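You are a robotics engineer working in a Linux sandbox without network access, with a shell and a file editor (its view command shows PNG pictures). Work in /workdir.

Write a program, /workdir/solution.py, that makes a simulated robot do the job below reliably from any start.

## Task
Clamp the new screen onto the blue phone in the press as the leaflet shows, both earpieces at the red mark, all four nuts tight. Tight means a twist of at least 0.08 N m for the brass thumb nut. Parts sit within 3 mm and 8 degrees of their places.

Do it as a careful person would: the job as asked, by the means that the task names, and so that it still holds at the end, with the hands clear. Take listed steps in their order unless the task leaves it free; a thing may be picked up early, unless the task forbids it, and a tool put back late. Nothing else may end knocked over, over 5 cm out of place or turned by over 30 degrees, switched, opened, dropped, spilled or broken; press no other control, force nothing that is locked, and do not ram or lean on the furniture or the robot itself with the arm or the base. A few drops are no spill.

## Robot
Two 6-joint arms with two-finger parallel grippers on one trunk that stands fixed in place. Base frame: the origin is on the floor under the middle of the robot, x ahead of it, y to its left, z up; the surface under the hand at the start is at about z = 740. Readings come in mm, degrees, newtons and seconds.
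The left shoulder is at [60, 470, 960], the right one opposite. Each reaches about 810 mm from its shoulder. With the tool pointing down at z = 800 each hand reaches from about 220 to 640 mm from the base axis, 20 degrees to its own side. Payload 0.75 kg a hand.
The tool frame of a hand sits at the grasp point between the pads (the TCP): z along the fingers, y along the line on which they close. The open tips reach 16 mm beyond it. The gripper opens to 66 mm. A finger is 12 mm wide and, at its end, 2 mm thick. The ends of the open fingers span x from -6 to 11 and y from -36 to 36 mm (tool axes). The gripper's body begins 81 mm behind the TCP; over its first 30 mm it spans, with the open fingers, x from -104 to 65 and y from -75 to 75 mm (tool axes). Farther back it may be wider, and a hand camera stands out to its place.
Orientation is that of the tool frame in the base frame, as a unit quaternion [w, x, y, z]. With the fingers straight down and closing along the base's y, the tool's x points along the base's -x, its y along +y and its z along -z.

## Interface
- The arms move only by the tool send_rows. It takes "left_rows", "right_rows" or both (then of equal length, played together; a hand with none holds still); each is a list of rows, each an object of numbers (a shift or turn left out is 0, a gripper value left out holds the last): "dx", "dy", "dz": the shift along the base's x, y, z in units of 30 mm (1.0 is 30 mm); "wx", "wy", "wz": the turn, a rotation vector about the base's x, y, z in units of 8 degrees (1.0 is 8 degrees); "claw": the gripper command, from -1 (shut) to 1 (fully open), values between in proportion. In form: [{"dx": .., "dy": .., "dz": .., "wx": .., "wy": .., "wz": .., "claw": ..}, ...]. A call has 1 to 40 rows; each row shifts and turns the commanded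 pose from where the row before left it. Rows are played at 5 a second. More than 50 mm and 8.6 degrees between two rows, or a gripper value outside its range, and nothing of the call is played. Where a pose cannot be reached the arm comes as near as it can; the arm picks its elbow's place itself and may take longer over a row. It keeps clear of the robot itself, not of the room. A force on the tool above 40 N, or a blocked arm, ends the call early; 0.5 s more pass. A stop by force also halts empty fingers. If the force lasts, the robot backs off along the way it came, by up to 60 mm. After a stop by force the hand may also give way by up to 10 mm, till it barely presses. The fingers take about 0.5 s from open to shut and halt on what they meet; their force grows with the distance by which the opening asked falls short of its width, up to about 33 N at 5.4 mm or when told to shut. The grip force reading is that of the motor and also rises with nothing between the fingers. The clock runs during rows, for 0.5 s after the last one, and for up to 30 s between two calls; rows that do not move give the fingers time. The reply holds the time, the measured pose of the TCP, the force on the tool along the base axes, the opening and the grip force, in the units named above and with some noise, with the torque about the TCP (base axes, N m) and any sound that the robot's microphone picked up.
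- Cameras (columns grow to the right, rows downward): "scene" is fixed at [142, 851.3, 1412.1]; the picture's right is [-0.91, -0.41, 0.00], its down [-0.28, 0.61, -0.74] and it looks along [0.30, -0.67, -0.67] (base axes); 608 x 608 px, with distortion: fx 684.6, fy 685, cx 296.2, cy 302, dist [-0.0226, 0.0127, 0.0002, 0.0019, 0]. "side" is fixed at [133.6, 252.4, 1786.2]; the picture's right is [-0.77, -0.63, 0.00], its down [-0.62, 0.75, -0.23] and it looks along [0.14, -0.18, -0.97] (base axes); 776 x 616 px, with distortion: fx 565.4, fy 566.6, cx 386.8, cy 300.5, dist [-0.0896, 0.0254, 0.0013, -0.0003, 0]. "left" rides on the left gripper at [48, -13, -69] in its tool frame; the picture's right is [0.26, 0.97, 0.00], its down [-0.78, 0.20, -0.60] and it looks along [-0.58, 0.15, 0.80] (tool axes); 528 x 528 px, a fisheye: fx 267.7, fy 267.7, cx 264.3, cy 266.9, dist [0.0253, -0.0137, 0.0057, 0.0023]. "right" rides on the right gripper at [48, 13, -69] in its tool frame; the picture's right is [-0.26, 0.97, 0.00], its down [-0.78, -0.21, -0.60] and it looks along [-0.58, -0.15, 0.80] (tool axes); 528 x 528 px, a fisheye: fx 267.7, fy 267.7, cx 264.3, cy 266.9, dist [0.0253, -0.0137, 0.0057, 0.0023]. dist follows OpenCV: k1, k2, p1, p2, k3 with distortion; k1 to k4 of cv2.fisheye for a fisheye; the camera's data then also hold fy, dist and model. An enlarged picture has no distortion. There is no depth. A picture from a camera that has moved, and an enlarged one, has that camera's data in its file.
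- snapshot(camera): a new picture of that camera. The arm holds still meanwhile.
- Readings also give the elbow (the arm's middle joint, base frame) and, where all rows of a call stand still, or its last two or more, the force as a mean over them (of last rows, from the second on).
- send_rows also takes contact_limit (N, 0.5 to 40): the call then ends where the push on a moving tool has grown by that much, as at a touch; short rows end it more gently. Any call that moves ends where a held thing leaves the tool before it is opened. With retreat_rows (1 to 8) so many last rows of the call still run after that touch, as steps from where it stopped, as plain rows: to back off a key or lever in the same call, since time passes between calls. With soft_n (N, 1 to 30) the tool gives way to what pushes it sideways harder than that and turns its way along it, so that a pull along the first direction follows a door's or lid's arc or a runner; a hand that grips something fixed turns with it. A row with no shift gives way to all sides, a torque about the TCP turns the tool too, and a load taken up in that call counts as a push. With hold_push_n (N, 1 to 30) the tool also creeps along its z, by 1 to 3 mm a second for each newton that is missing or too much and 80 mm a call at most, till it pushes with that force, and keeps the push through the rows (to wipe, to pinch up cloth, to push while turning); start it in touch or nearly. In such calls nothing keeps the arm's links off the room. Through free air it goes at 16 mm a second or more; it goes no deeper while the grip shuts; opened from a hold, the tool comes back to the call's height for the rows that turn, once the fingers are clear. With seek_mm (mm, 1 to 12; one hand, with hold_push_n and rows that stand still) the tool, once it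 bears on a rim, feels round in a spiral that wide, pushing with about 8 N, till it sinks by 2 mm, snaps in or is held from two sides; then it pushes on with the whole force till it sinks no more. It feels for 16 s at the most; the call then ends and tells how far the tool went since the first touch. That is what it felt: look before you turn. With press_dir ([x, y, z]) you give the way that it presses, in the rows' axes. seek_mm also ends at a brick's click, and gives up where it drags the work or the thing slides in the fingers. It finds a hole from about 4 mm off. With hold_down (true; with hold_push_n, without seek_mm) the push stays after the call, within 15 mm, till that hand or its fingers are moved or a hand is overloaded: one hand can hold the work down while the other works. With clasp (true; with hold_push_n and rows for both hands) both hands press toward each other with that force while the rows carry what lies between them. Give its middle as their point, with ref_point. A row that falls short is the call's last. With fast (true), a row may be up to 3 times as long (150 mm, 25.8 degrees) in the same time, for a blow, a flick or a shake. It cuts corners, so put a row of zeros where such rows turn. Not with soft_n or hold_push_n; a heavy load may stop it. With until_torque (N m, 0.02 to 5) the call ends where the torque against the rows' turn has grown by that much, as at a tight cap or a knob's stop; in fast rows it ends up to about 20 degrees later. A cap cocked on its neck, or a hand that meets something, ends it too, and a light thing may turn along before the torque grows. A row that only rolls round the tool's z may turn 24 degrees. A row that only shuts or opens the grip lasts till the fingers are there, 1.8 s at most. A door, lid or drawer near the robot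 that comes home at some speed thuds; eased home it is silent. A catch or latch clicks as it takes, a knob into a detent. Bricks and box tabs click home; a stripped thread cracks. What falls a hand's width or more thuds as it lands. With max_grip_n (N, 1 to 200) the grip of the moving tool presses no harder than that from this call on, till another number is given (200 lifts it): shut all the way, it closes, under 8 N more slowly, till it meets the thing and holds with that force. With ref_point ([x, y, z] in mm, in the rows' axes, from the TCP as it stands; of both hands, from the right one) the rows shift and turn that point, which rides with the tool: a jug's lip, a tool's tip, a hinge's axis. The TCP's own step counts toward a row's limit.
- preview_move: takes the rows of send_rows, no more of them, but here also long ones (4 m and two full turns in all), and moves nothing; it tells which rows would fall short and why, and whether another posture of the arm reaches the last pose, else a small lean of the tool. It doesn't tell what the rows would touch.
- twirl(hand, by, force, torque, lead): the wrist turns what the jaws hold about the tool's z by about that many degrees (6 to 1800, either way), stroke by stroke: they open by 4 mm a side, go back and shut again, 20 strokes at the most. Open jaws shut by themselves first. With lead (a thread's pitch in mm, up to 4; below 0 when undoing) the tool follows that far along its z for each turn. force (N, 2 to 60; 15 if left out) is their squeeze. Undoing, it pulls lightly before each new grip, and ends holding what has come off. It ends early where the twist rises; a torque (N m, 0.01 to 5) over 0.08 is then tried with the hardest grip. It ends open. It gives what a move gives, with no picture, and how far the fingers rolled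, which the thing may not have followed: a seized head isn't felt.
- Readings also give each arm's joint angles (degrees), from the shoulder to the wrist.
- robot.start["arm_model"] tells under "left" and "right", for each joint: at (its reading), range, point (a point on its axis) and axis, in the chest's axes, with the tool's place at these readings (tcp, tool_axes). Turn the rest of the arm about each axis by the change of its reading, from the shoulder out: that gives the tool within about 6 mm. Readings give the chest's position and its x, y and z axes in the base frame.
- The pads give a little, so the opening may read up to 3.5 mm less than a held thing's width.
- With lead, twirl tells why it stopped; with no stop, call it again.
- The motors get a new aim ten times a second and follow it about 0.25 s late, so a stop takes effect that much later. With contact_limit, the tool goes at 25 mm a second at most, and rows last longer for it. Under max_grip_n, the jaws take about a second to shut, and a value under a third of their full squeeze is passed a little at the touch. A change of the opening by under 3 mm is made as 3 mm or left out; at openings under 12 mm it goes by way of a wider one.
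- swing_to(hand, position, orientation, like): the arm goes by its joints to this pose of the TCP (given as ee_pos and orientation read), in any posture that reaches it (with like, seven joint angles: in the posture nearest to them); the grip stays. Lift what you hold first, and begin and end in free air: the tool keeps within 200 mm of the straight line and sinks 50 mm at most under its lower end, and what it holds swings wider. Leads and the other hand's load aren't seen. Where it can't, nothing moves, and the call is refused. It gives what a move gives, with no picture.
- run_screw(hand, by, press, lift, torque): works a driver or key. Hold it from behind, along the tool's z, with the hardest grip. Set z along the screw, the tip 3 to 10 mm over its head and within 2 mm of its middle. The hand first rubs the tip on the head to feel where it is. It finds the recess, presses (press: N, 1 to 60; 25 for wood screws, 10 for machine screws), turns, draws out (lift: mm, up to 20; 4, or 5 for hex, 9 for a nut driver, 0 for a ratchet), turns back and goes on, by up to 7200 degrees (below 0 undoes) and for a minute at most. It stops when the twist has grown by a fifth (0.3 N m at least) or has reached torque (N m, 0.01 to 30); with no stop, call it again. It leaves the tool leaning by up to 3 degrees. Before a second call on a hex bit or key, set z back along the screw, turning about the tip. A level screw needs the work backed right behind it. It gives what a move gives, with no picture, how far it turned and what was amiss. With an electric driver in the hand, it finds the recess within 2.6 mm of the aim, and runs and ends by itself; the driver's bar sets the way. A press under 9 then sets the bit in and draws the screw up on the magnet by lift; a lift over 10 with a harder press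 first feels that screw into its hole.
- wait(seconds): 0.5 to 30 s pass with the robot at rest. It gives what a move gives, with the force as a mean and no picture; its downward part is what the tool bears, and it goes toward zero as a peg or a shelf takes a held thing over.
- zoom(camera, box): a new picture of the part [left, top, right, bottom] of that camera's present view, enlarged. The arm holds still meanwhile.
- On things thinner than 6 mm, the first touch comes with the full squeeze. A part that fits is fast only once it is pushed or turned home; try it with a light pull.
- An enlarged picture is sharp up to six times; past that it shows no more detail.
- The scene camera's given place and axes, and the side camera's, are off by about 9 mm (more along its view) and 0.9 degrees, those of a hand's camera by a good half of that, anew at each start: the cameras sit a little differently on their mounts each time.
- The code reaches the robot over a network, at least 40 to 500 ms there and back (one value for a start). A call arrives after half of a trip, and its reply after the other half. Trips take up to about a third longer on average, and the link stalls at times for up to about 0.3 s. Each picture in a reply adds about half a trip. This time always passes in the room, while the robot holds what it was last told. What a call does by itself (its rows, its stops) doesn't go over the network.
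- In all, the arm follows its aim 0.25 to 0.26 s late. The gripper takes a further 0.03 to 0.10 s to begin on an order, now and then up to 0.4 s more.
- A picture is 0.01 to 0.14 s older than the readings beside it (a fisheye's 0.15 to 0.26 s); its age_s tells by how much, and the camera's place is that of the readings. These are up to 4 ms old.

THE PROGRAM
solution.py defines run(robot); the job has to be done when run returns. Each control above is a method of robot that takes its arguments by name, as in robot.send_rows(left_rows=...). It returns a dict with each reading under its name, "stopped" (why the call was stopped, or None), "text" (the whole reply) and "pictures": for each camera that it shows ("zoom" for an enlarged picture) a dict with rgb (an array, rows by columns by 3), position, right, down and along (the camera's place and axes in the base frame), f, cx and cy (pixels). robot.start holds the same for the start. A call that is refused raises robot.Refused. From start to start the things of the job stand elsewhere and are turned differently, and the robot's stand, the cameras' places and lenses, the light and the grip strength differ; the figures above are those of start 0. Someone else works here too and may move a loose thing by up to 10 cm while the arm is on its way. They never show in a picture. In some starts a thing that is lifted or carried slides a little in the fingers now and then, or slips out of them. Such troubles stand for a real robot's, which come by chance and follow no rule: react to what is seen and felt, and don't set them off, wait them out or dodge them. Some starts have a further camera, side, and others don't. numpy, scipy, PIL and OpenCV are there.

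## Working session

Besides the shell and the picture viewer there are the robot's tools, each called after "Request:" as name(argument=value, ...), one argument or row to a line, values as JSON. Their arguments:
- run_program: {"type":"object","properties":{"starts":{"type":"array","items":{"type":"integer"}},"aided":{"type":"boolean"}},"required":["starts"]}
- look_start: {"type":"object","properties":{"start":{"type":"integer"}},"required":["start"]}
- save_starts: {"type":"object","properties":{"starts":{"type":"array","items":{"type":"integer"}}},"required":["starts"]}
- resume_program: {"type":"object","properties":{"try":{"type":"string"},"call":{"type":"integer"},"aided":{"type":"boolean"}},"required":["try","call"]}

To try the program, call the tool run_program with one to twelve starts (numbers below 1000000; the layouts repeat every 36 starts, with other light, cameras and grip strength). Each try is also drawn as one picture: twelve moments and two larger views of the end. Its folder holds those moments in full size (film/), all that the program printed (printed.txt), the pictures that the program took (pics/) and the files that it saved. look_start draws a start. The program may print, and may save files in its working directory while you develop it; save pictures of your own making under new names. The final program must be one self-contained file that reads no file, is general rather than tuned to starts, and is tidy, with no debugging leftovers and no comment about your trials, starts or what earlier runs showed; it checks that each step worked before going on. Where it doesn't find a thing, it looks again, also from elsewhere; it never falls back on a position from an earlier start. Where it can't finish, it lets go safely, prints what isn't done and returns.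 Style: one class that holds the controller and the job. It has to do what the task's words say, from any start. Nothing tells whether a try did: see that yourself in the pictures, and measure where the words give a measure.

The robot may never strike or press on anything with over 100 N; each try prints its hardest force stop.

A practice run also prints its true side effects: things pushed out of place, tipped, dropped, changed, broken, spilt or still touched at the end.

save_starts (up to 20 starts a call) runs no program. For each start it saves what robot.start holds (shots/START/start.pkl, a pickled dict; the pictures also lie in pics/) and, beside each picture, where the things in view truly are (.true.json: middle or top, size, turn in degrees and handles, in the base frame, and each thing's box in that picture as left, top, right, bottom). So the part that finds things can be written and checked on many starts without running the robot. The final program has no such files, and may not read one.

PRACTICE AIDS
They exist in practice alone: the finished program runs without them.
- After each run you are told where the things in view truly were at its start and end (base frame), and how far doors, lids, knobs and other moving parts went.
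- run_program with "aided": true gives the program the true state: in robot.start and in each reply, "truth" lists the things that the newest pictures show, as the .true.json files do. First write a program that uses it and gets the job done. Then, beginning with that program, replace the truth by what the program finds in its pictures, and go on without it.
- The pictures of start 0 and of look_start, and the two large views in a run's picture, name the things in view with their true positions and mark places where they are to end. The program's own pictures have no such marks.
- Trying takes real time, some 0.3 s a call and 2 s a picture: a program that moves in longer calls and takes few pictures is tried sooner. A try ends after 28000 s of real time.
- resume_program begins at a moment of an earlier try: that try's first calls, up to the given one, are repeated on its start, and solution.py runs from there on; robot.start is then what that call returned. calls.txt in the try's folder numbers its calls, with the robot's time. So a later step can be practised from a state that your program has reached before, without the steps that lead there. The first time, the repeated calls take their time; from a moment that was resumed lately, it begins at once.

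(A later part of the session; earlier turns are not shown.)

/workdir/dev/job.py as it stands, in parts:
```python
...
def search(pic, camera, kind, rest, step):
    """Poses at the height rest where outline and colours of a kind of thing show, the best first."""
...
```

```bash
cd /workdir; head -c 2500 runs/071_start384/printed.txt; ls runs/071_start384/pics | tail; ls runs/071_start384/film
```

```text
time_s: 1448.8
left_ee_pos: [329.1, 141.7, 794.0]
left_orientation: [-0.008, 0.768, 0.641, 0.011]
left_force: [-2.2, 2.4, -0.1]
left_mean force: [-0.07, -1.19, -5.54]
left_moment: [-0.09, -0.12, 0.05]
left_width: 0.0
left_finger_force: 25.8
left_joint angles: [51.2, 29.9, 0.0, 101.1, -1.6, 50.0, -48.1]
left_elbow: [186.0, 312.9, 1189.9]
right_ee_pos: [280.2, -393.4, 962.9]
right_orientation: [0.005, 0.005, 1.0, 0.024]
right_force: [-0.4, -0.2, -0.6]
right_mean force: [3.16, 0.83, -0.11]
right_moment: [0.04, 0.09, 0.1]
right_width: 37.4
right_finger_force: 0.0
right_joint angles: [17.1, -21.5, 0.0, 130.7, 2.6, 69.6, 16.7]
right_elbow: [8.1, -486.0, 1261.0]
left joints allow a turn about the tool's z of: [120.0, -220.0]
chest position: [0.0, 0.0, 960.1]
chest axes: [[1.0, 0.0, 0.0], [0.0, 1.0, 0.0], [0.0, 0.0, 1.0]]
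heard: thud, thud
stopped in row 8 (left hand): the held thing left the tool; the commanded pose is now the measured one
0 None
    {'name': 'brass thumb nut', 'centre': [446.0, 51.0, 809.0], 'size': [24.0, 24.0, 14.0], 'yaw': 14.0, 'tilt': 0, 'foot_top_z': [802.0, 816.0]}
    {'name': 'brass thumb nut', 'centre': [590.0, 540.0, 27.0], 'size': [24.0, 24.0, 14.0], 'yaw': -123.0, 'tilt': 117, 'foot_top_z': [9.0, 45.0]}
    {'name': 'brass thumb nut', 'centre': [377.0, -31.0, 809.0], 'size': [24.0, 24.0, 14.0], 'yaw': 36.0, 'tilt': 0, 'foot_top_z': [802.0, 816.0]}
1 None
    {'name': 'brass thumb nut', 'centre': [446.0, 51.0, 809.0], 'size': [24.0, 24.0, 14.0], 'yaw': 14.0, 'tilt': 0, 'foot_top_z': [802.0, 816.0]}
    {'name': 'brass thumb nut', 'centre': [668.0, 650.0, 42.0], 'size': [24.0, 24.0, 14.0], 'yaw': -81.0, 'tilt': 65, 'foot_top_z': [26.0, 58.0]}
    {'name': 'brass thumb nut', 'centre': [377.0, -31.0, 809.0], 'size': [24.0, 24.0, 14.0], 'yaw': 36.0, 'tilt': 0, 'foot_top_z': [802.0, 816.0]}
2 None
    {'name': 'brass thumb nut', 'centre': [446.0, 51.0, 809.0], 'size': [24.0, 24.0, 14.0], 'yaw': 14.0, 'tilt': 0, 'foot_top_z': [802.0, 816.0]}
    {'name': 'brass thumb nut', 'centre': [737.0, 764.0, 19.0], 'size': [24.0, 24.0, 14.0], 'yaw': 91.0, 'tilt': 65, 'foot_top_z': [1.0, 36.0]}
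    {'name': 'brass thumb nut', 'centre': [377.0, -31.0, 809.0], 'size': [24.0, 24.0, 14.0], 'yaw': 36.0, 'tilt': 0, 'foot_top_z': [802.0, 816.0]}
3 None
    {'name': 'brass thumb nut', 'centre': [446.0, 51.0, 809.0], 'size': [24.0, 24.0, 14.0], 'yaw': 14.0, 'tilt': 0, 'foot_top_z': [802.0, 816.0]}
    {'name': 'brass thumb nut', 'centre': [786.0, 876.0, 22.0],899_scene.json
899_scene.png
900_left.json
900_left.png
901_scene.json
901_scene.png
902_left.json
902_left.png
903_scene.json
903_scene.png
00_0s.png
01_53s.png
02_99s.png
03_166s.png
04_274s.png
05_397s.png
06_619s.png
07_808s.png
08_996s.png
09_1226s.png
10_1435s.png
11_1449s.png
```

View /workdir/runs/071_start384/film.png

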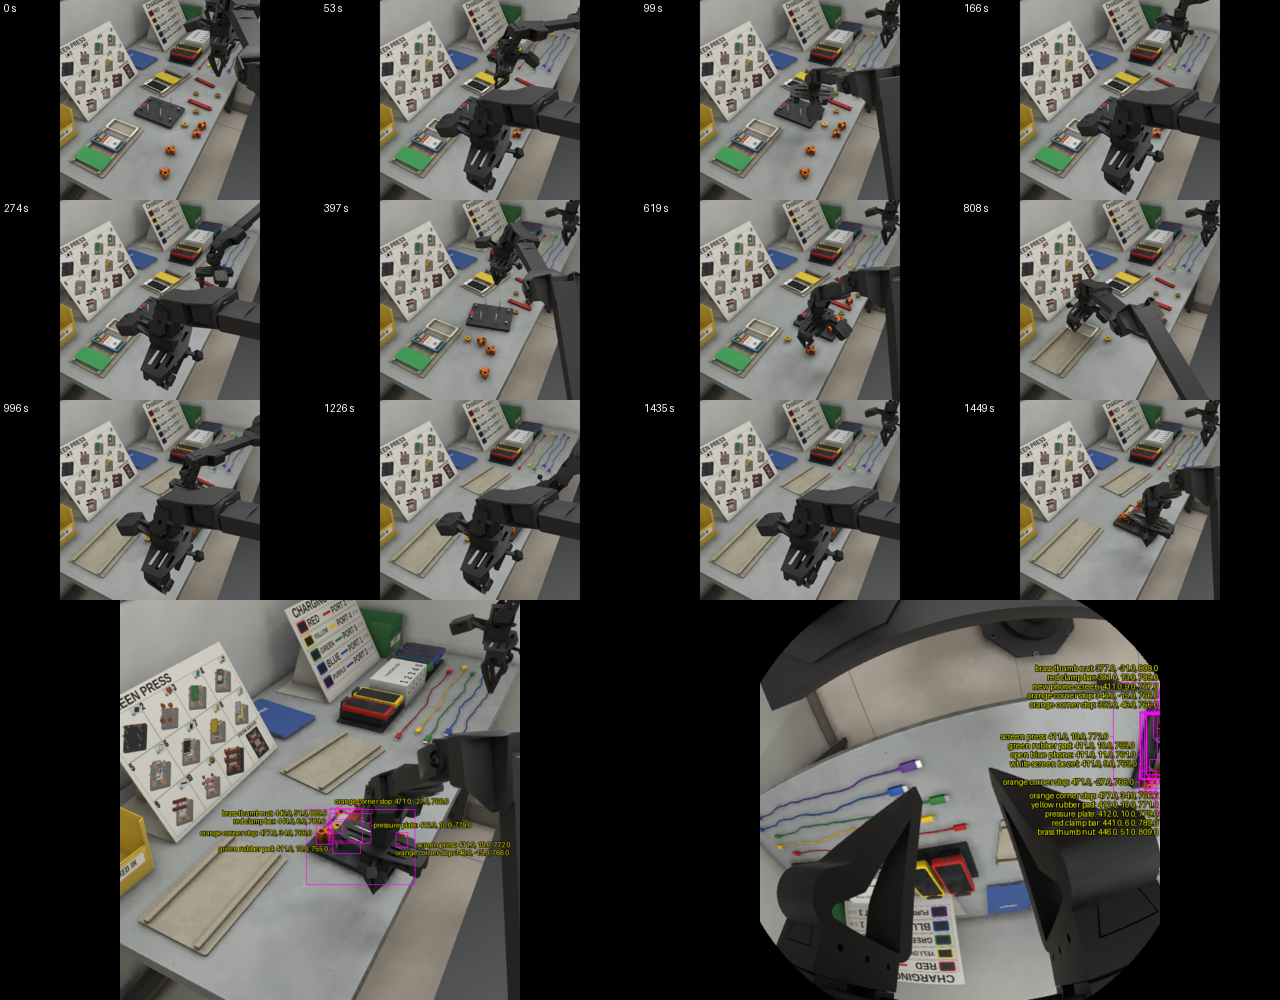

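```bash
cd /workdir; grep -l "held thing left" runs/*/printed.txt | wc -l; ls runs | wc -l; for f in $(grep -l "held thing left" runs/0[4-7]*/printed.txt); do echo "== $f $(grep -c 'held thing left' $f)"; done | tail -70
```

```text
61
202
== runs/040_start7/printed.txt 1
== runs/042_start7/printed.txt 2
== runs/048_start2/printed.txt 1
== runs/049_start12/printed.txt 1
== runs/049_start13/printed.txt 1
== runs/049_start16/printed.txt 5
== runs/049_start5/printed.txt 1
== runs/049_start6/printed.txt 2
== runs/050_start13/printed.txt 1
== runs/051_start36/printed.txt 1
== runs/051_start39/printed.txt 1
== runs/051_start42/printed.txt 4
== runs/051_start45/printed.txt 2
== runs/051_start49/printed.txt 1
== runs/051_start52/printed.txt 2
== runs/052_start10/printed.txt 1
== runs/052_start8/printed.txt 1
== runs/053_start44/printed.txt 3
== runs/053_start6/printed.txt 1
== runs/054_start39/printed.txt 2
== runs/054_start77/printed.txt 1
== runs/054_start83/printed.txt 2
== runs/054_start86/printed.txt 3
== runs/055_start110/printed.txt 1
== runs/055_start114/printed.txt 2
== runs/055_start115/printed.txt 1
== runs/055_start117/printed.txt 1
== runs/057_start115/printed.txt 2
== runs/057_start120/printed.txt 1
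== runs/057_start46/printed.txt 2
== runs/057_start53/printed.txt 1
== runs/058_start158/printed.txt 1
== runs/059_start19/printed.txt 1
== runs/059_start21/printed.txt 1
== runs/059_start25/printed.txt 2
== runs/059_start26/printed.txt 6
== runs/062_start23/printed.txt 2
== runs/062_start28/printed.txt 1
== runs/063_start198/printed.txt 1
== runs/063_start200/printed.txt 2
== runs/063_start203/printed.txt 1
== runs/063_start206/printed.txt 4
== runs/063_start208/printed.txt 1
== runs/063_start209/printed.txt 1
== runs/064_start289/printed.txt 1
== runs/064_start294/printed.txt 1
== runs/064_start30/printed.txt 1
== runs/064_start301/printed.txt 1
== runs/064_start33/printed.txt 1
== runs/066_start33/printed.txt 1
== runs/070_start384/printed.txt 1
== runs/070_start386/printed.txt 5
== runs/070_start388/printed.txt 2
== runs/070_start389/printed.txt 2
== runs/070_start390/printed.txt 1
== runs/070_start392/printed.txt 1
== runs/070_start395/printed.txt 1
== runs/071_start384/printed.txt 1
```

```bash
cd /workdir; cat dev/full.py | tail -120; echo; cat dev/build.py; echo ------; cat dev/drop.py | head -60
```

```text
import sys; sys.path.insert(0,'/workdir/dev')
from aid import *
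def run(robot):
    j=Dev(robot)
    #RESUME
    try: j.work()
    except Exception:
        import traceback;traceback.print_exc(file=sys.stdout)
    print('END t',j.now['time_s'],'calls',j.calls,'cpu',round(time.process_time()),'rss',resource.getrusage(0).ru_maxrss>>10)
    print('\n'*3000)

import glob
src=''.join(open(f).read() for f in sorted(glob.glob('/workdir/src/[a-z]_*.py')))
open('/workdir/dev/job.py','w').write(src)
------
import sys; sys.path.insert(0,'/workdir/dev')
from aid import *
def run(robot):
    j=Dev(robot);rng=np.random.default_rng(int(abs(robot.start['left_ee_pos'][0])*10))
    try:
        for h in j.hands: j.sync(h)
        for h in reversed(j.hands): j.call_on(h);j.study_press(h,6)
        j.find_parts()
        for i,kind in enumerate([NUT,STOP,NUT,BAR,STOP,NUT,NUT,STOP]):
            opts=[(t,c) for t in j.all_of(kind) if not tumbled(kind,t.pose) for c in [j.holds(t,t.pose,j.upright(kind),True)] if c]
            if not opts: continue
            thing,c=opts[rng.integers(len(opts))];hand,grip=min(c,key=c.get)
            def drop():
                j.pick(hand,thing,grip)
                for _ in range(300):
                    a=rng.uniform(0,0.7) if i<6 else 1;spot=(1-a)*thing.pose[:2,3]+a*j.press.pose[:2,3]+rng.uniform(-30,30,2)
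                    tool=level(*spot,TABLE+(rng.uniform(55,110) if a<0.3 else 115),rng.uniform(0,360))@turn(y=rng.uniform(0,35))@DOWN
                    if j.reaches(hand,tool,5) and j.reaches(hand,shift(z=50)@tool,5): break
                j.travel(hand,tool);j.set_jaws(hand,WIDEST);print(f"== t{j.now['time_s']:.0f} DROP",kind.name,'at',tool[:3,3].round());raise Trouble('dropped')
            try:
                j.attempt(hand,thing,drop)
                for _ in range(6):
                    T=[t for t in j.things if tumbled(t.kind,t.pose)]
                    if not T: break
                    moves=j.rightings(T[0],np.False_) or j.make_room(T[0],j.upright(kind))
                    if not moves: print('NO RIGHTING');j.keep('');j.things.remove(T[0]);kind.count-=1;break
                    j.make(min(moves,key=lambda m:m.cost))
            except Trouble as e:
                print('LOST',e)
                for k in j.missing(): k.count=len(j.all_of(k))
    except Exception:
        import traceback;traceback.print_exc(file=sys.stdout)
    print('END t',j.now['time_s'],'calls',j.calls,'cpu',round(time.process_time()))
    print('\n'*3000)
```

```bash
cd /workdir; for f in $(grep -l "held thing left" runs/0[4-6]*/printed.txt); do grep -v '^$' $f | grep -B3 -A6 "held thing left" | cut -c1-150 | awk -v f=$f 'BEGIN{print "=== " f} {print}' | grep -i -E "===|nut|held thing" | head -12; done | grep -i -B2 -A2 nut | head -150
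```

```text
=== runs/048_start2/printed.txt
the right arm was stopped: stopped in row 4 (right hand): the held thing left the tool; the commanded pose is now the measured one; looking again
   found thumb nut [339.9   3.7 800.4  -6.   -4.7  -0.4] 0.94
=== runs/049_start12/printed.txt
the left arm was stopped: stopped in row 2 (left hand): the held thing left the tool; the commanded pose is now the measured one; looking again
   found thumb nut [381.9  61.  796.1   0.6  -3.2   0.6] 0.93
=== runs/049_start13/printed.txt
the right arm was stopped: stopped in row 1 (right hand): the held thing left the tool; the commanded pose is now the measured one; looking again
=== runs/049_start16/printed.txt
the left arm was stopped: stopped in row 9 (left hand): the held thing left the tool; the commanded pose is now the measured one; looking again
   found thumb nut [512.7 170.2 792.6  10.3  -4.2  -0.6] 0.92
the left arm was stopped: stopped in row 2 (left hand): the held thing left the tool; the commanded pose is now the measured one; looking again
   found thumb nut [510.1 170.9 794.5  -2.7  -4.4  -0.2] 0.98
the left arm was stopped: stopped in row 9 (left hand): the held thing left the tool; the commanded pose is now the measured one; looking again
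   found thumb nut [497.7 185.4 795.    1.6   0.2  -0.1] 0.99
the left arm was stopped: stopped in row 7 (left hand): the held thing left the tool; the commanded pose is now the measured one; looking again
   found thumb nut [480.9 199.7 794.8   1.8   1.5   0. ] 0.98
the left arm was stopped: stopped in row 6 (left hand): the held thing left the tool; the commanded pose is now the measured one; looking again
   found thumb nut [464.9 210.8 794.6   1.   -0.2  -0.3] 0.97
=== runs/049_start5/printed.txt
the left arm was stopped: stopped in row 9 (left hand): the held thing left the tool; the commanded pose is now the measured one; looking again
--
the left arm was stopped: stopped in row 4 (left hand): the held thing left the tool; the commanded pose is now the measured one
=== runs/051_start36/printed.txt
== t1101 thumb nut L x0 (3, 270, 0, 0) cost 12 from [360. 315. 740.   0.] slot [ 30. -44.  48.   0.]
the left arm was stopped: stopped in row 7 (left hand): the held thing left the tool; the commanded pose is now the measured one; looking again
   found thumb nut [354.1 310.1 740.    0.    0.    2.4] 1.0
== t1144 thumb nut L x0 (3, 270, 0, 0) cost 13 from [354. 310. 740.   2.] slot [ 30. -44.  48.   0.]
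=== runs/051_start39/printed.txt
the left arm was stopped: stopped in row 9 (left hand): the held thing left the tool; the commanded pose is now the measured one; looking again
   found thumb nut [395.7  -9.8 740.    0.    0.   -0.4] 0.91
== t1356 thumb nut L x0 (3, 270, 0, 0) cost 14 from [396. -10. 740.  -0.] slot [ 30. -44.  48.   0.]
=== runs/051_start42/printed.txt
the right arm was stopped: stopped in row 3 (right hand): the held thing left the tool; the commanded pose is now the measured one; looking again
--
the left arm was stopped: stopped in row 16 (left hand): the held thing left the tool; the commanded pose is now the measured one; looking again
the right arm was stopped: stopped in row 7 (right hand): the held thing left the tool; the commanded pose is now the measured one; looking again
   found thumb nut [325.5 -57.9 740.    0.    0.   -0.1] 0.9
== t1148 thumb nut L x0 (3, 270, 0, 0) cost 18 from [326. -58. 740.  -0.] slot [ 30. -44.  48.   0.]
=== runs/052_start10/printed.txt
the right arm was stopped: stopped in row 5 (right hand): the held thing left the tool; the commanded pose is now the measured one; looking again
=== runs/052_start8/printed.txt
the fingers have missed the thumb nut; looking again
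the left arm was stopped: stopped in row 2 (left hand): the held thing left the tool; the commanded pose is now the measured one; looking again
   found thumb nut [ 323.5  188.9  751.7  111.7   27.7 -111.7] 0.99
== t1963 thumb nut R tilt37 (np.float64(260.0), -21) cost 45 from [ 385. -169.  743.   85.] to [ 375. -240.  -57.]
=== runs/053_start44/printed.txt
== t1416 thumb nut R tilt180 (np.float64(90.0), -42) cost 364 from [ 389. -102.  754.    0.] to [ 357. -249. -105.]
the right arm was stopped: stopped in row 7 (right hand): the held thing left the tool; the commanded pose is now the measured one; looking again
   found thumb nut [ 388.2 -100.3  754.    -1.3  180.     0. ] 0.99
== t1474 thumb nut R tilt180 (np.float64(90.0), -42) cost 363 from [ 388. -100.  754.    0.] to [ 357. -249. -105.]
== t1529 thumb nut R tilt90 (np.float64(-60.0), 42) cost 108 from [ 349. -251.  752.  -48.] to [ 405. -194.  -60.]
the right arm was stopped: stopped in row 6 (right hand): the held thing left the tool; the commanded pose is now the measured one; looking again
   found thumb nut [ 364.4 -268.2  754.    -1.7  180.     0. ] 0.99
== t1605 thumb nut R tilt180 (np.float64(270.0), 42) cost 354 from [ 364. -268.  754.    0.] to [ 387. -189. -105.]
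== t1662 thumb nut R tilt90 (np.float64(-60.0), 42) cost 108 from [ 384. -186.  752.  -50.] to [ 405. -194.  -60.]
the right arm was stopped: stopped in row 7 (right hand): the held thing left the tool; the commanded pose is now the measured one; looking again
   found thumb nut [ 378.1 -183.3  740.     0.     0.     1.8] 0.98
=== runs/053_start6/printed.txt
the right arm was stopped: stopped in row 7 (right hand): the held thing left the tool; the commanded pose is now the measured one; looking again
   found thumb nut [ 492.7 -155.   753.2  -48.1   79.3   44.6] 0.96
== t575 thumb nut R tilt90 (np.float64(60.0), 0) cost 250 from [ 493. -155.  753.   45.] to [ 338. -195.   -2.]
=== runs/054_start39/printed.txt
== t1543 thumb nut L tilt0 (3, 270, 0, 0) cost 10 from [330. 150. 740.   0.] slot [30. 44. 48.  0.]
the left arm was stopped: stopped in row 8 (left hand): the held thing left the tool; the commanded pose is now the measured one; looking again
   found thumb nut [374.7 149.5 754.    2.8 180.   -0. ] 0.98
== t1588 thumb nut L tilt180 (6, np.float64(-0.0), -42) cost 354 from [375. 150. 754.  -0.] to [352. 195.  -0.]
== t2364 thumb nut R tilt0 (3, 60, -21, 0) cost 131 from [ 405. -135.  740.    0.] to [330. 135.   0.]
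the right arm was stopped: stopped in row 8 (right hand): the held thing left the tool; the commanded pose is now the measured one; looking again
   found thumb nut [ 389.5 -181.4  754.     2.6  180.    -0. ] 0.98
== t2416 thumb nut R tilt180 (6, np.float64(-0.0), 42) cost 354 from [ 390. -181.  754.   -0.] to [ 354. -192.  -23.]
=== runs/054_start77/printed.txt
the left arm was stopped: stopped in row 3 (left hand): the held thing left the tool; the commanded pose is now the measured one; looking again
== t289 thumb nut R tilt0 (3, 90, 0, 0) cost 41 from [335. -83. 740.   0.] to [ 330. -135.    0.]
=== runs/054_start83/printed.txt
the left arm was stopped: stopped in row 9 (left hand): the held thing left the tool; the commanded pose is now the measured one; looking again
the left arm was stopped: stopped in row 8 (left hand): the held thing left the tool; the commanded pose is now the measured one; looking again
   found thumb nut [200.9 -69.3 740.    0.    0.   -1. ] 0.97
== t1056 thumb nut R tilt0 (3, 90, 0, 0) cost 53 from [ 287. -287.  740.   -0.] to [255.   0.   0.]
=== runs/054_start86/printed.txt
the right arm was stopped: stopped in row 7 (right hand): the held thing left the tool; the commanded pose is now the measured one; looking again
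the right arm was stopped: stopped in row 5 (right hand): the held thing left the tool; the commanded pose is now the measured one; looking again
   found thumb nut [ 412.6 -262.6  754.    -2.8  180.     0. ] 0.98
== t1764 thumb nut R tilt180 (6, np.float64(60.0), 42) cost 354 from [ 413. -263.  754.    0.] to [ 363. -216.  120.]
== t2103 thumb nut L tilt0 (3, 270, 0, 0) cost 10 from [311. 103. 740.  -0.] slot [30. 44. 48.  0.]
the left arm was stopped: stopped in row 7 (left hand): the held thing left the tool; the commanded pose is now the measured one; looking again
=== runs/055_start110/printed.txt
--
=== runs/055_start114/printed.txt
the right arm was stopped: stopped in row 5 (right hand): the held thing left the tool; the commanded pose is now the measured one; looking again
== t1505 thumb nut L tilt0 (3, 270, 0, 0) cost 10 from [330. 135. 740.   0.] slot [-30.  44.  48.   0.]
the left arm was stopped: stopped in row 8 (left hand): the held thing left the tool; the commanded pose is now the measured one; looking again
   found thumb nut [354.8 145.5 754.   -0.8 180.    0. ] 0.98
== t1549 thumb nut L tilt180 (6, 0, -42) cost 354 from [355. 145. 754.   0.] to [357. 204. -87.]
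=== runs/055_start115/printed.txt
the left arm was stopped: stopped in row 8 (left hand): the held thing left the tool; the commanded pose is now the measured one; looking again
--
the left arm was stopped: stopped in row 8 (left hand): the held thing left the tool; the commanded pose is now the measured one; looking again
the left arm was stopped: stopped in row 7 (left hand): the held thing left the tool; the commanded pose is now the measured one; looking again
Stopped because there is no way to get the clamp bar into the press. Not done: fitting the clamp bars, fitting the thumb nuts, tightening the nuts, pu
=== runs/057_start53/printed.txt
the left arm was stopped: stopped in row 4 (left hand): the held thing left the tool; the commanded pose is now the measured one; looking again
=== runs/058_start158/printed.txt
the right arm was stopped: stopped in row 1 (right hand): the held thing left the tool; the commanded pose is now the measured one; looking again
The screen is clamped onto the phone, and all four nuts are tight.
=== runs/059_start19/printed.txt
the right arm was stopped: stopped in row 8 (right hand): the held thing left the tool; the commanded pose is now the measured one; looking again
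The screen is clamped onto the phone, and all four nuts are tight.
=== runs/059_start21/printed.txt
the right arm was stopped: stopped in row 8 (right hand): the held thing left the tool; the commanded pose is now the measured one; looking again
The screen is clamped onto the phone, and all four nuts are tight.
=== runs/059_start25/printed.txt
the right arm was stopped: stopped in row 8 (right hand): the held thing left the tool; the commanded pose is now the measured one; looking again
the thumb nut is not where it was; looking again
the left arm was stopped: stopped in row 7 (left hand): the held thing left the tool; the commanded pose is now the measured one; looking again
The screen is clamped onto the phone, and all four nuts are tight.
=== runs/059_start26/printed.txt
the left arm was stopped: stopped in row 4 (left hand): the held thing left the tool; the commanded pose is now the measured one; looking again
--
the left arm was stopped: stopped in row 3 (left hand): the held thing left the tool; the commanded pose is now the measured one; looking again
the right arm was stopped: stopped in row 3 (right hand): the held thing left the tool; the commanded pose is now the measured one; looking again
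The screen is clamped onto the phone, and all four nuts are tight.
=== runs/062_start23/printed.txt
== t1159 thumb nut R tilt0 (3, 90, 0, 0, 0) cost 47 from [ 451. -132.  740.   -0.] to [375. -15.   0.]
the right arm was stopped: stopped in row 8 (right hand): the held thing left the tool; the commanded pose is now the measured one; looking again
   found thumb nut [ 411.8 -128.7  754.7] tilt 180  0.96 t1208
== t1208 thumb nut R tilt180 (6, 6, -35) cost 422 from [ 412. -129.  755.   -1.] to [ 354. -192.  -27.]
the fingers have missed the thumb nut; looking again
the left arm was stopped: stopped in row 2 (left hand): the held thing left the tool; the commanded pose is now the measured one; looking again
=== runs/062_start28/printed.txt
the left arm was stopped: stopped in row 2 (left hand): the held thing left the tool; the commanded pose is now the measured one; looking again
=== runs/063_start198/printed.txt
== t286 thumb nut R tilt0 (3, 270, 0, 0, 0) cost 46 from [416. -66. 740.  -0.] to [ 390. -225.    0.]
the right arm was stopped: stopped in row 6 (right hand): the held thing left the tool; the commanded pose is now the measured one; looking again
   found thumb nut [407.8 -69.3 751.7] tilt 90  0.97 t339
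== t339 thumb nut R tilt90 (6, 7, 42) cost 119 from [ 408.  -69.  752. -115.] to [ 390. -226.  120.]
=== runs/063_start200/printed.txt
the left arm was stopped: stopped in row 2 (left hand): the held thing left the tool; the commanded pose is now the measured one; looking again
--
the left arm was stopped: stopped in row 4 (left hand): the held thing left the tool; the commanded pose is now the measured one; looking again
the right arm was stopped: stopped in row 11 (right hand): the held thing left the tool; the commanded pose is now the measured one; looking again
   found thumb nut [ 471.6 -120.4  754. ] tilt 180  0.98 t1369
== t1369 thumb nut R tilt180 (6, 3, -42) cost 354 from [ 472. -120.  754.    0.] to [ 354. -192.  -87.]
the left arm was stopped: stopped in row 2 (left hand): the held thing left the tool; the commanded pose is now the measured one; looking again
the right arm was stopped: stopped in row 3 (right hand): the held thing left the tool; the commanded pose is now the measured one; looking again
--
the left arm was stopped: stopped in row 2 (left hand): the held thing left the tool; the commanded pose is now the measured one; looking again
=== runs/063_start209/printed.txt
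== t1466 thumb nut R tilt0 (3, 90, -21, 0, 0) cost 89 from [ 405. -135.  740.    0.] to [315. 120.   0.]
the right arm was stopped: stopped in row 8 (right hand): the held thing left the tool; the commanded pose is now the measured one; looking again
```

```bash
cd /workdir; cat dev/aid.py
```

```text
"""Development helpers: truth seeds, state pickles."""
import pickle,time,os
from job import *
import job,resource
resource.setrlimit(resource.RLIMIT_DATA,(2200<<20,2200<<20))
np.set_printoptions(precision=2,suppress=True,linewidth=220)
KINDS={'screen press':PRESS,'orange corner stop':STOP,'green rubber pad':GREEN_PAD,'open blue phone':PHONE,'white screen bezel':BEZEL,'new phone screen':SCREEN,'yellow rubber pad':YELLOW_PAD,'pressure plate':PLATE,'red clamp bar':BAR,'brass thumb nut':NUT}
def true_things(tr):
    tr=tr['things'] if isinstance(tr,dict) else tr;out=[]
    for t in tr:
        k=KINDS.get(t['name'])
        if k is None: continue
        x,y,_=t['centre'];z=t['foot_top_z'][0]
        if k is PRESS: P=level(x,y,752,t['yaw']+90)
        elif k is STOP: P=level(x,y,z,t['yaw']+180)@shift(-7,-7)
        elif k in (BAR,NUT): P=level(x,y,z,t['yaw'])
        else: P=level(x,y,752.5 if abs(z-752.5)<1 else z,t['yaw']+90)
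        out.append(Record(kind=k,pose=P,slot=None))
    return out
ALL=[PRESS,STOP,BAR,NUT]+FLATS+[BAR_ON_EDGE]
class P(pickle.Pickler):
    def persistent_id(s,o):
        for i,k in enumerate(ALL):
            if o is k: return i
class U(pickle.Unpickler):
    def persistent_load(s,i): return ALL[i]
    def find_class(s,m,n): return Record if n in('SimpleNamespace','Record') else super().find_class(m,n)
def save(j,name):
    d={k:v for k,v in j.__dict__.items() if k not in('robot',) and not callable(v)}
    P(open(name+'.pkl','wb')).dump(d);print('SAVED',name,'t',j.now['time_s'],'call',j.calls)
def load(j,path):
    d=U(open(path,'rb')).load()
    if 'time_s' in j.now: assert abs(j.now['time_s']-d['now']['time_s'])<1.0,('wrong call',j.now['time_s'],d['now']['time_s'])
    j.__dict__.update(d)
    for t in j.trays: t.kind=TRAY
    for h in j.hands:
        if not hasattr(h,'friction'): h.friction=FRICTION.copy();h.slack=np.zeros(6)
    for t in j.things:
        if not hasattr(t,'slot'): t.slot=inv(j.press.pose)@t.pose if t.seated else None
def xyz(P): return np.r_[P[:3,3],twist(P)[3:]]
def drawfit(pic,shape,pose,others=(),k=1.5):
    im=cv2.resize(np.ascontiguousarray(pic['rgb'][:,:,::-1]),None,fx=k,fy=k,interpolation=cv2.INTER_CUBIC)
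    rim=outline(shape,pose,others)
    if len(rim.points)<2: return im
    miss,rows,scale,strength,seen=find_edges(pic,rim,pose,0.6)
    for p,m,s,sc in zip(project(pic,carry(pose,rim.points)),miss,strength,scale):
        q=(p+0.5)*k-0.5
        if 0<=q[0]<im.shape[1] and 0<=q[1]<im.shape[0]:
            cv2.circle(im,(int(q[0]*16),int(q[1]*16)),18,(0,255,0) if s>0.3 and abs(m)<max(0.9,0.5*sc) else (255,0,255),-1,cv2.LINE_AA,4)
    return im
import inspect
class Dev(ScreenJob):
    n=0;goal=None;verbose=True
    def __init__(self,robot):
        self.calls=0;me=self
        class Proxy:
            start=robot.start;Refused=robot.Refused
            def __getattr__(s,name):
                def f(**k):
                    me.calls+=1;return getattr(robot,name)(**k)
                return f
        super().__init__(Proxy())
    def keep(self,tag):
        self.state_no=getattr(self,'state_no',0)+1;save(self,f'c{self.calls}')
    def make(self,m):
        self.keep('');g=m.way[1];aside=m.step.__name__ in('lay_aside','drag')
        print(f"== t{self.now['time_s']:.0f}",m.thing.kind.name,m.way[0].side[0].upper(),'tilt%.0f'%tilt(m.thing.pose),g.style or 'NUDGE','DRAG'*(m.step.__name__=='drag'),'cost %.0f'%m.cost,'from',xyz(m.thing.pose)[[0,1,2,5]].round(),*(('to',xyz(m.goal)[[0,1,5]].round()) if aside else ('slot',xyz(m.goal)[[0,1,2,5]].round())))
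        super().make(m)
    def tighten(self,hand,nut,grip):
        self.keep('');print(f"== t{self.now['time_s']:.0f} tighten",hand.side,xyz(nut.slot)[:3]);super().tighten(hand,nut,grip)
    def tug(self,*a):
        self.keep('');super().tug(*a)
    def knurl(self,hand,nut):
        a=super().knurl(hand,nut)
        if self.rolled: self.steps_log.append(f'{self.rolled[1]*100:.0f}/{(self.angle-a)%10:.1f}')
        self.angle=a;return a
    def roll(self,hand,angle,*a,**k):
        r=super().roll(hand,angle,*a,**k);self.rolled=(angle,r-getattr(self,'fric',0));return r
    def wrench(self,hand,nut,f):
        self.steps_log=[];self.rolled=None;self.fric=f
        try: r=super().wrench(hand,nut,f)
        finally: print('   steps',' '.join(self.steps_log))
        print(f"   wrench {r} friction {f:.2f} wound {self.wound(hand):.0f}",self.opening(hand));return r
    def spin(self,hand,nut):
        super().spin(hand,nut);print(f"   spin {nut.slot[2,3]:.1f} wound {self.wound(hand):.0f} seen z {nut.pose[2,3]-PRESS_TOP:.1f}",self.opening(hand))
    def find_again(self,thing,last_seen):
        f=super().find_again(thing,last_seen)
        print('   found',f.kind.name,xyz(f.pose)[:3].round(1),'tilt %.0f'%tilt(f.pose),'EDGE'*(f.kind is BAR_ON_EDGE),round(f.merit,2),f"t{self.now['time_s']:.0f}");return f
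    def resume(self,path,call=None):
        load(self,path)
        if call: self.calls=call
        steps=ScreenJob.steps(self)
        self.steps=lambda: ([('shift',lambda:self.shift_press([self.press],self.awkwardness))] if all(t.slot is None for t in self.things) else [])+steps[1:]
    def measure(self,hand,pic,shape,guess,spread,others=(),span=3):
        seen=super().measure(hand,pic,shape,guess,spread,others,span);pics=[pic]
        tag=inspect.stack(0)[1].function
        if tag in('scan','refine','measure_fallen','<listcomp>','sight_press','knurl','inspect'): return seen
        if tag=='<genexpr>':
            if spread[0]>5 : return seen
            tag='aim_at'
        camera=self.camera(hand);name=([k.name for k in ALL if k.shape is shape or getattr(k,'whole',0) is shape]+['?'])[0]
        others=[([solid(layers(*finger(self.opening(hand),s))) for s in(-1,1)],inv(hand.mount))]+[(t.kind.shape,inv(camera)@t.pose) for t in others]
        Dev.n+=1;os.makedirs('fits',exist_ok=True)
        im=drawfit(pics[0],shape,seen.pose,others)
        cv2.putText(im,f'{Dev.n} {tag} {name} {seen.share:.2f} t{self.now["time_s"]:.0f}',(5,22),0,0.7,(0,255,255),2)
        cv2.imwrite(f'fits/{Dev.n:03d}.jpg',im,[cv2.IMWRITE_JPEG_QUALITY,85])
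        print(f'  [{Dev.n}] t{self.now["time_s"]:.0f} {tag} {name[:6]} {seen.share:.2f}/{seen.hits:.0f}',twist(inv(guess)@seen.place).round(1))
        return seen
    def snap(self,hand,tag,points=None):
        Dev.n+=1;os.makedirs('fits',exist_ok=True)
        pic=self.look(hand) if points is None else self.close_up(hand,points)
        im=cv2.resize(np.ascontiguousarray(pic['rgb'][:,:,::-1]),None,fx=1.5,fy=1.5,interpolation=cv2.INTER_CUBIC)
        cv2.putText(im,f'{Dev.n} {tag}',(5,22),0,0.7,(0,255,255),2);cv2.imwrite(f'fits/{Dev.n:03d}.jpg',im)
    def aim_at(self,hand,slot):
        Dev.goal=super().aim_at(hand,slot);return Dev.goal
    def let_go(self,hand):
        Dev.goal=None;super().let_go(hand)
    def shut_jaws(self,hand,f):
        super().shut_jaws(hand,f);print('   shut',self.opening(hand),self.now[hand.side+'_finger_force'])
    def pull(self,hand,path):
        print(f"== t{self.now['time_s']:.0f} pull",hand.side,xyz(path[0])[[0,1,5]],'->',xyz(path[-1])[[0,1,5]]);t=self.tool(hand)
        self.pull_log=[]
        try: super().pull(hand,path)
        finally: print('   forces',*[','.join(map(str,f)) for f in self.pull_log])
        print('   pulled',gap(t,self.tool(hand)).round(1),self.opening(hand),f"t{self.now['time_s']:.0f}")
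    def inspect(self,thing,yaw):
        before=Record(kind=thing.kind,pose=thing.pose,merit=thing.merit,eye=thing.eye,slot=None);self.zoomed=None
        super().inspect(thing,yaw)
        hand=self.hands[int(before.pose[1,3]<0)];Dev.n+=1
        print(f'  [{Dev.n}] t{self.now["time_s"]:.0f} inspect {before.merit:.2f}',xyz(before.pose)[:3].round(),f'-> {thing.merit:.2f}',xyz(thing.pose)[:3].round(),f'tilt {tilt(thing.pose):.0f}')
        if self.zoomed is not None:
            os.makedirs('fits',exist_ok=True);im=drawfit(self.zoomed,thing.kind.whole,inv(self.camera(hand))@thing.pose)
            cv2.putText(im,f'{Dev.n} inspect {thing.merit:.2f} tilt {tilt(thing.pose):.0f}',(5,22),0,0.7,(0,255,255),2);cv2.imwrite(f'fits/{Dev.n:03d}.jpg',im)
            self.before=before;self.zoomed={k:v for k,v in self.zoomed.items() if k!='image'};P(open(f'i{Dev.n:03d}.pkl','wb')).dump({k:v for k,v in self.__dict__.items() if k!='robot' and not callable(v)})
        self.zoomed=None;return thing
    def close_up(self,*a,**k):
        pic=super().close_up(*a,**k)
        if inspect.stack(0)[1].function=='inspect': self.zoomed=pic
        return pic
    def go(self,hand,*a,**k):
        super().go(hand,*a,**k)
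        if inspect.stack(0)[1].function=='pull': self.pull_log.append(np.round(self.now[hand.side+'_force']).astype(int).tolist())
    def sight_press(self,hand,error=3.0):
        r=super().sight_press(hand,error)
        if self.things: print('   sight',r,xyz(self.press.pose)[[0,1,5]])
        return r
def traced(name):
    def f(self,hand,*a,**k):
        r=getattr(ScreenJob,name)(self,hand,*a,**k)
        if Dev.goal is not None and hand.held and Dev.verbose: print(f'     {name:7s}',twist(inv(Dev.goal)@self.held_at(hand)).round(1),np.round(self.now[hand.side+'_force']))
        return r
    return f
for name in('steer','settle','lower','wiggle'): setattr(Dev,name,traced(name))
def logged_drive(self,hand,waypoints,speed,*a,**k):
    before=self.joints(hand)-hand.offsets;prev=(waypoints[-2]-hand.offsets if len(waypoints)>1 else before);old=hand.aim.copy()
    r=ScreenJob.drive(self,hand,waypoints,speed,*a,**k)
    st=[f.function for f in inspect.stack(0)[1:5]]
    with open('drives.pkl','ab') as f: pickle.dump(dict(t=self.now['time_s'],side=hand.side,before=before,prev=prev,goal=waypoints[-1]-hand.offsets,old=old,aim=hand.aim.copy(),after=self.joints(hand)-hand.offsets,slack=hand.slack.copy(),friction=hand.friction.copy(),who=st,held=hand.held and hand.held.kind.name,speed=speed),f)
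    return r
Dev.drive=logged_drive
```

```bash
cd /workdir; python3 - <<'E'
import glob,re,collections
picks=collections.Counter();slips=collections.Counter();rows=collections.defaultdict(list);dist=collections.defaultdict(list)
kinds=['corner stop','green pad','phone','bezel','screen','yellow pad','pressure plate','clamp bar','thumb nut']
n=0
for f in sorted(glob.glob('runs/0[5-6]*/printed.txt')):
    T=[l for l in open(f) if l.strip()]
    if not any(l.startswith('== t') for l in T) or any('DROP' in l for l in T): continue
    n+=1;cur=None;src=None;pend=None
    for l in T:
        if l.startswith('== t'):
            cur=next((k for k in kinds if k in l),None)
            if cur: picks[cur]+=1
            m=re.search(r'from \[([^\]]*)\]',l); src=[float(v) for v in m.group(1).split()] if m else None
            pend=None
        elif 'held thing left' in l:
            slips[cur]+=1;pend=(cur,src,re.search(r'row (\d+)',l).group(1))
        elif pend and l.strip().startswith('found'):
            m=re.search(r'\[([^\]]*)\]',l);p=[float(v) for v in m.group(1).split()]
            if pend[1]: dist[pend[0]].append((f.split('/')[1],pend[2],round(((p[0]-pend[1][0])**2+(p[1]-pend[1][1])**2)**.5)))
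            pend=None
        elif pend and 'Stopped' in l:
            dist[pend[0]].append((f.split('/')[1],pend[2],l.strip()[:70]));pend=None
print(n)
for k in kinds+[None]: print(k,picks[k],slips[k],round(slips[k]/max(1,picks[k]),3))
for k in dist: print(k,dist[k])
E
```

```text
56
corner stop 259 0 0.0
green pad 51 1 0.02
phone 51 1 0.02
bezel 58 1 0.017
screen 93 2 0.022
yellow pad 60 0 0.0
pressure plate 61 0 0.0
clamp bar 150 3 0.02
thumb nut 438 13 0.03
None 0 17 17.0
thumb nut [('051_start36', '7', 8), ('051_start39', '9', 66), ('051_start52', '7', 38), ('054_start39', '8', 45), ('054_start39', '8', 49), ('054_start83', '8', 88), ('054_start86', '5', 47), ('054_start86', '7', 'Stopped because a thumb nut is not to be found. Not done: fitting the '), ('055_start114', '8', 27), ('062_start23', '8', 39), ('063_start198', '6', 9), ('063_start206', '11', 78), ('063_start209', '8', 52)]
bezel [('051_start42', '5', 269)]
screen [('051_start45', '5', 2), ('054_start86', '7', 1)]
clamp bar [('051_start45', '7', 5), ('051_start52', '16', 235), ('055_start117', '8', 50)]
phone [('054_start83', '9', 0)]
green pad [('055_start115', '8', 353)]
```

```bash
cd /workdir; for r in 054_start83 054_start86; do echo == $r; grep -v '^$' runs/$r/printed.txt | grep -B8 -A8 "held thing left" | cut -c1-170 | tail -40; done; grep -h "Stopped" runs/0[4-7]*/printed.txt | cut -c1-80 | sort | uniq -c | sort -rn
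```

```text
== 054_start83
     lower   [ 0.5 -1.1 10.9  5.  -0.2  0.2] [-6. 10.  3.]
     steer   [ 0.  -1.2  6.1  0.   0.1  0.1] [-9. 16.  3.]
  [37] t568 check_hold green  1.00/140 [-0.1  0.   0.1 -0.1 -0.1  0. ]
  [38] t572 locate green  0.99/155 [-0.  -1.1 -3.2  0.1  0.1  0.1]
SAVED c335 t 572.1 call 335
== t572 phone L tilt0 (-1.5, 0, 0, 0) cost 26 from [521. 275. 752.   0.] slot [0. 0. 3. 0.]
  [39] t582 locate phone 1.00/174 [ 0.2 -0.1 -0.3  0.1 -0.1  0. ]
   shut 57.3 21.7
the left arm was stopped: stopped in row 9 (left hand): the held thing left the tool; the commanded pose is now the measured one; looking again
   sight True [387.39  20.49  11.37]
   found phone [521.1 275.2 754.    0.2   0.3   0.2] 0.92
SAVED c354 t 603.2 call 354
== t603 phone L tilt0 (-1.5, 0, 0, 0) cost 26 from [521. 275. 754.   0.] slot [0. 0. 3. 0.]
  [40] t610 locate phone 1.00/174 [-0.2 -0.4 -1.7  0.1 -0.4  0. ]
   shut 57.3 21.5
  [41] t616 check_hold phone 1.00/138 [-0.2  0.4 -0.1  0.1 -0.2  0. ]
  [42] t621 check_hold phone 0.99/140 [-0.  -0.1  0.1  0.1  0.  -0.1]
--
  [100] t980 locate thumb  0.97/87 [ 0.3  1.9 -0.4  0.   0.  -0.8]
   shut 23.1 21.4
  [101] t990 check_hold thumb  0.92/65 [-0.9 -1.6  2.1 -0.1 -0.1  0.5]
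SAVED c622 t 1004.1 call 622
== t1004 thumb nut L tilt0 (3, 330, 0, 0) cost 12 from [255.   0. 740.   0.] slot [30. 44. 48.  0.]
  [102] t1016 locate thumb  0.98/90 [-0.9  2.8 -0.7 -0.1 -0.   4.6]
   shut 22.8 22.3
  [103] t1025 check_hold thumb  0.87/63 [-1.3  0.1  0.9 -0.1 -0.1 -1.1]
the left arm was stopped: stopped in row 8 (left hand): the held thing left the tool; the commanded pose is now the measured one; looking again
   sight True [387.66  20.25  11.4 ]
  [104] t1056 inspect 1.00 [192. -72. 740.] -> 0.97 [201. -69. 740.] tilt 0
   found thumb nut [200.9 -69.3 740.    0.    0.   -1. ] 0.97
SAVED c655 t 1056.2 call 655
== t1056 thumb nut R tilt0 (3, 90, 0, 0) cost 53 from [ 287. -287.  740.   -0.] to [255.   0.   0.]
  [105] t1064 locate thumb  0.98/88 [ 0.4  0.8 -0.3 -0.  -0.   3.8]
   shut 22.8 22.2
  [106] t1072 check_hold thumb  0.84/58 [ 0.3 -1.2  1.3  0.  -0.  -0.9]
== 054_start86
  [58] t1239 locate screen 1.00/360 [-0.6 -0.3 -1.5 -0.1  0.3  0.1]
   shut 57.4 12.1
  [59] t1258 check_hold screen 1.00/341 [-0.2  1.5  0.4 -0.2  0.3  0.1]
  [60] t1268 check_hold screen 0.98/335 [ 0.   0.   0.1 -0.1 -0.   0. ]
--
     wiggle  [-0.1  0.7  0.2  0.2  0.1 -0.2] [ -8. -12.   4.]
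  [103] t1701 check_hold thumb  0.97/65 [-0.1 -1.6  0.9 -0.2  0.1 -0. ]
  [104] t1706 locate thumb  0.95/85 [-0.2 -1.3  1.  -0.   0.1  0.2]
SAVED c843 t 1706.3 call 843
== t1706 thumb nut R tilt0 (3, 90, -14, 0) cost 77 from [ 424. -217.  740.    1.] to [315. 105.   0.]
  [105] t1723 locate thumb  1.00/86 [ 0.8 -1.   1.2 -0.1  0.   2.5]
   shut 22.6 26.8
  [106] t1732 check_hold thumb  1.00/56 [-0.3  0.5 -1.  -0.2 -0.  -0.7]
the right arm was stopped: stopped in row 5 (right hand): the held thing left the tool; the commanded pose is now the measured one; looking again
   sight True [396.64   1.89   3.27]
  [107] t1764 inspect 1.00 [ 410. -264.  740.] -> 0.98 [ 413. -263.  754.] tilt 180
   found thumb nut [ 412.6 -262.6  754.    -2.8  180.     0. ] 0.98
SAVED c868 t 1763.7 call 868
== t1764 thumb nut R tilt180 (6, np.float64(60.0), 42) cost 354 from [ 413. -263.  754.    0.] to [ 363. -216.  120.]
  [108] t1790 locate thumb  0.91/120 [-1.4 -0.1  1.5  3.7 -1.8 -2.3]
   shut 23.1 26.5
  [109] t1810 check_hold thumb  0.78/79 [ 1.7  1.8 -0.6 -0.1  0.2 -0.6]
--
the left arm was stopped: stopped in row 9 (left hand): the force on the tool passed its limit at 40 N (the readings are from after the stop); the commanded pose is now t
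   sight True [396.74   1.66   3.26]
  [124] t2103 inspect 1.00 [307. 103. 740.] -> 0.99 [311. 103. 740.] tilt 0
   found thumb nut [310.8 103.  740.    0.    0.   -0.1] 0.99
SAVED c1008 t 2103.0 call 1008
== t2103 thumb nut L tilt0 (3, 270, 0, 0) cost 10 from [311. 103. 740.  -0.] slot [30. 44. 48.  0.]
  [125] t2112 locate thumb  1.00/91 [ 0.3  0.8  1.2  0.   0.  -1.8]
   shut 22.6 26.9
the left arm was stopped: stopped in row 7 (left hand): the held thing left the tool; the commanded pose is now the measured one; looking again
   sight True [396.76   1.56   3.27]
  [126] t2151 inspect 0.38 [374.  40. 764.] -> 0.03 [373.  45. 806.] tilt 91
  [127] t2164 inspect 0.34 [336.  28. 774.] -> 0.20 [341.  44. 778.] tilt 50
  [128] t2169 inspect 0.32 [372.  44. 755.] -> 0.00 [372.  44. 755.] tilt 10
  [129] t2176 inspect 0.15 [438.  44. 758.] -> 0.00 [438.  44. 758.] tilt 6
  [130] t2191 inspect 0.49 [405.  19. 740.] -> 0.23 [394.  17. 791.] tilt 92
  [131] t2250 inspect 0.94 [ 460. -458.  740.] -> 0.41 [ 447. -453.  744.] tilt 38
  [132] t2260 inspect 0.62 [403.  15. 740.] -> 0.08 [397.  31. 778.] tilt 3
      5 Stopped because there is no way to get the green pad into the press. Not done: f
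      4 Stopped because there is no way to get the screen into the press. Not done: fitt
      3 Stopped because there is no way to get the corner stop into the press. Not done:
      2 Stopped because there is no way to get the thumb nut into the press. Not done: f
      2 Stopped because the thumb nut is not to be found. Not done: fitting the thumb nu
      2 Stopped because a thumb nut is not to be found. Not done: fitting the thumb nuts
      2 Stopped because a phone is not to be found. Not done: fitting the phone, fitting
      1 Stopped because there is no way to get the yellow pad into the press. Not done: 
      1 Stopped because there is no way to get the pressure plate into the press. Not do
      1 Stopped because there is no way to get the clamp bar into the press. Not done: f
      1 Stopped because there is no way to get the bezel into the press. Not done: fitti
      1 Stopped because the phone is not to be found. Not done: fitting the phone, fitti
      1 Stopped because the left camera does not find the press. Not done: putting the p
      1 Stopped because the clamp bar cannot be fitted. Not done: fitting the clamp bars
      1 Stopped because not all nuts are tight. Not done: tightening the nuts, putting t
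      1 Stopped because a thumb nut is not to be found. Not done: tightening the nuts, p
      1 Stopped because a screen is not to be found. Not done: fitting the screen, fitti
      1 Stopped because a clamp bar is not to be found. Not done: fitting the clamp bars
```

```bash
cd /workdir; cat > /tmp/probe2.tpl <<'E'
FORCE=@F@
def nuts(r):
    t=r.get('truth');t=t['things'] if isinstance(t,dict) else t
    return [(v['centre'],v['tilt']) for v in t if 'nut' in v['name'] and abs(v['centre'][2]-809)>2]
def show(tag,r):
    print(tag,r['time_s'],r['left_ee_pos'],r['left_width'],r['left_finger_force'],r['stopped'],[l for l in r['text'].splitlines() if 'heard' in l])
def run(robot):
    r=robot.send_rows(left_rows=[{'claw':-1.0}]*3,max_grip_n=FORCE);show('shut',r)
    r=robot.send_rows(left_rows=[{'dz':0.05}]+[{'dz':0.235}]*5+[{}]*2);show('lift',r)
    for k in range(4):
        if r['stopped']: break
        r=robot.send_rows(left_rows=[{'dz':0.3*(k==0),'dy':0.5*(-1)**k}]*4+[{}]*2);show('carry',r)
    for i in range(2):
        print(nuts(robot.snapshot(camera='left')));robot.wait(seconds=1)
E
sed 's/@F@/200/' /tmp/probe2.tpl > solution.py
```

```text
(no output)
```

Request:
resume_program(
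  try="070_start384",
  call=834,
  aided=true,
)

```text
start 384: the program ran to its end; ended at 1452 s after 6 calls; force stops 0; side effects: none; picture: runs/072_start384/film.png
truly, at the start (base frame, mm): screen press middle [517.0, -12.0, 772.0], turned -92.0 degrees; orange corner stop middle [329.0, 47.0, 752.0], turned -104.0 degrees; orange corner stop middle [378.0, 163.0, 752.0], turned -9.0 degrees; orange corner stop middle [327.0, -6.0, 752.0], turned -172.0 degrees; orange corner stop middle [358.0, 257.0, 752.0], turned 80.0 degrees; green rubber pad middle [599.0, 322.0, 754.0], turned -91.0 degrees; open blue phone middle [599.0, 236.0, 757.0], turned -91.0 degrees; white screen bezel middle [598.0, 150.0, 754.0], turned -91.0 degrees; new phone screen middle [617.0, -171.0, 754.0], turned -101.0 degrees; yellow rubber pad middle [601.0, -256.0, 756.0], turned -101.0 degrees; pressure plate middle [584.0, -340.0, 758.0], turned -101.0 degrees; red clamp bar middle [384.0, -138.0, 745.0], turned -8.0 degrees; red clamp bar middle [423.0, -320.0, 745.0], turned 163.0 degrees; brass thumb nut middle [390.0, 15.0, 747.0], turned 16.0 degrees; brass thumb nut middle [379.0, -85.0, 747.0], turned -54.0 degrees; brass thumb nut middle [332.0, -239.0, 747.0], turned 47.0 degrees
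truly, at the end (base frame, mm): screen press middle [411.0, 10.0, 772.0], turned -95.0 degrees; orange corner stop middle [352.0, 46.0, 766.0], turned 85.0 degrees; orange corner stop middle [477.0, 34.0, 766.0], turned -6.0 degrees; orange corner stop middle [471.0, -27.0, 766.0], turned -95.0 degrees; orange corner stop middle [346.0, -15.0, 766.0], turned 174.0 degrees; green rubber pad middle [411.0, 10.0, 755.0], turned 85.0 degrees; open blue phone middle [411.0, 11.0, 761.0], turned -96.0 degrees; white screen bezel middle [411.0, 9.0, 765.0], turned -96.0 degrees; new phone screen middle [411.0, 9.0, 767.0], turned -96.0 degrees; yellow rubber pad middle [412.0, 10.0, 771.0], turned -96.0 degrees; pressure plate middle [412.0, 10.0, 779.0], turned -96.0 degrees; red clamp bar middle [381.0, 13.0, 789.0], turned -96.0 degrees; red clamp bar middle [441.0, 6.0, 789.0], turned 85.0 degrees; brass thumb nut middle [446.0, 51.0, 809.0], turned 14.0 degrees; brass thumb nut middle [303.0, 142.0, 752.0], turned -81.0 degrees; brass thumb nut middle [377.0, -31.0, 809.0], turned 36.0 degrees
shut 1446.4 [329.2, 141.3, 758.8] 22.3 32.5 None []
lift 1449.0 [324.9, 147.0, 783.7] 0.0 26.3 stopped in row 8 (left hand): the held thing left the tool; the commanded pose is now the measured one []
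[([303.0, 142.0, 752.0], 90)]
[([303.0, 142.0, 752.0], 90)]
```

```bash
cd /workdir; cat $(ls -dt runs/* | head -1)/printed.txt; sed 's/@F@/6/' /tmp/probe2.tpl > solution.py
```

```text
shut 1446.4 [329.2, 141.3, 758.8] 22.3 32.5 None []
lift 1449.0 [324.9, 147.0, 783.7] 0.0 26.3 stopped in row 8 (left hand): the held thing left the tool; the commanded pose is now the measured one []
[([303.0, 142.0, 752.0], 90)]
[([303.0, 142.0, 752.0], 90)]
```

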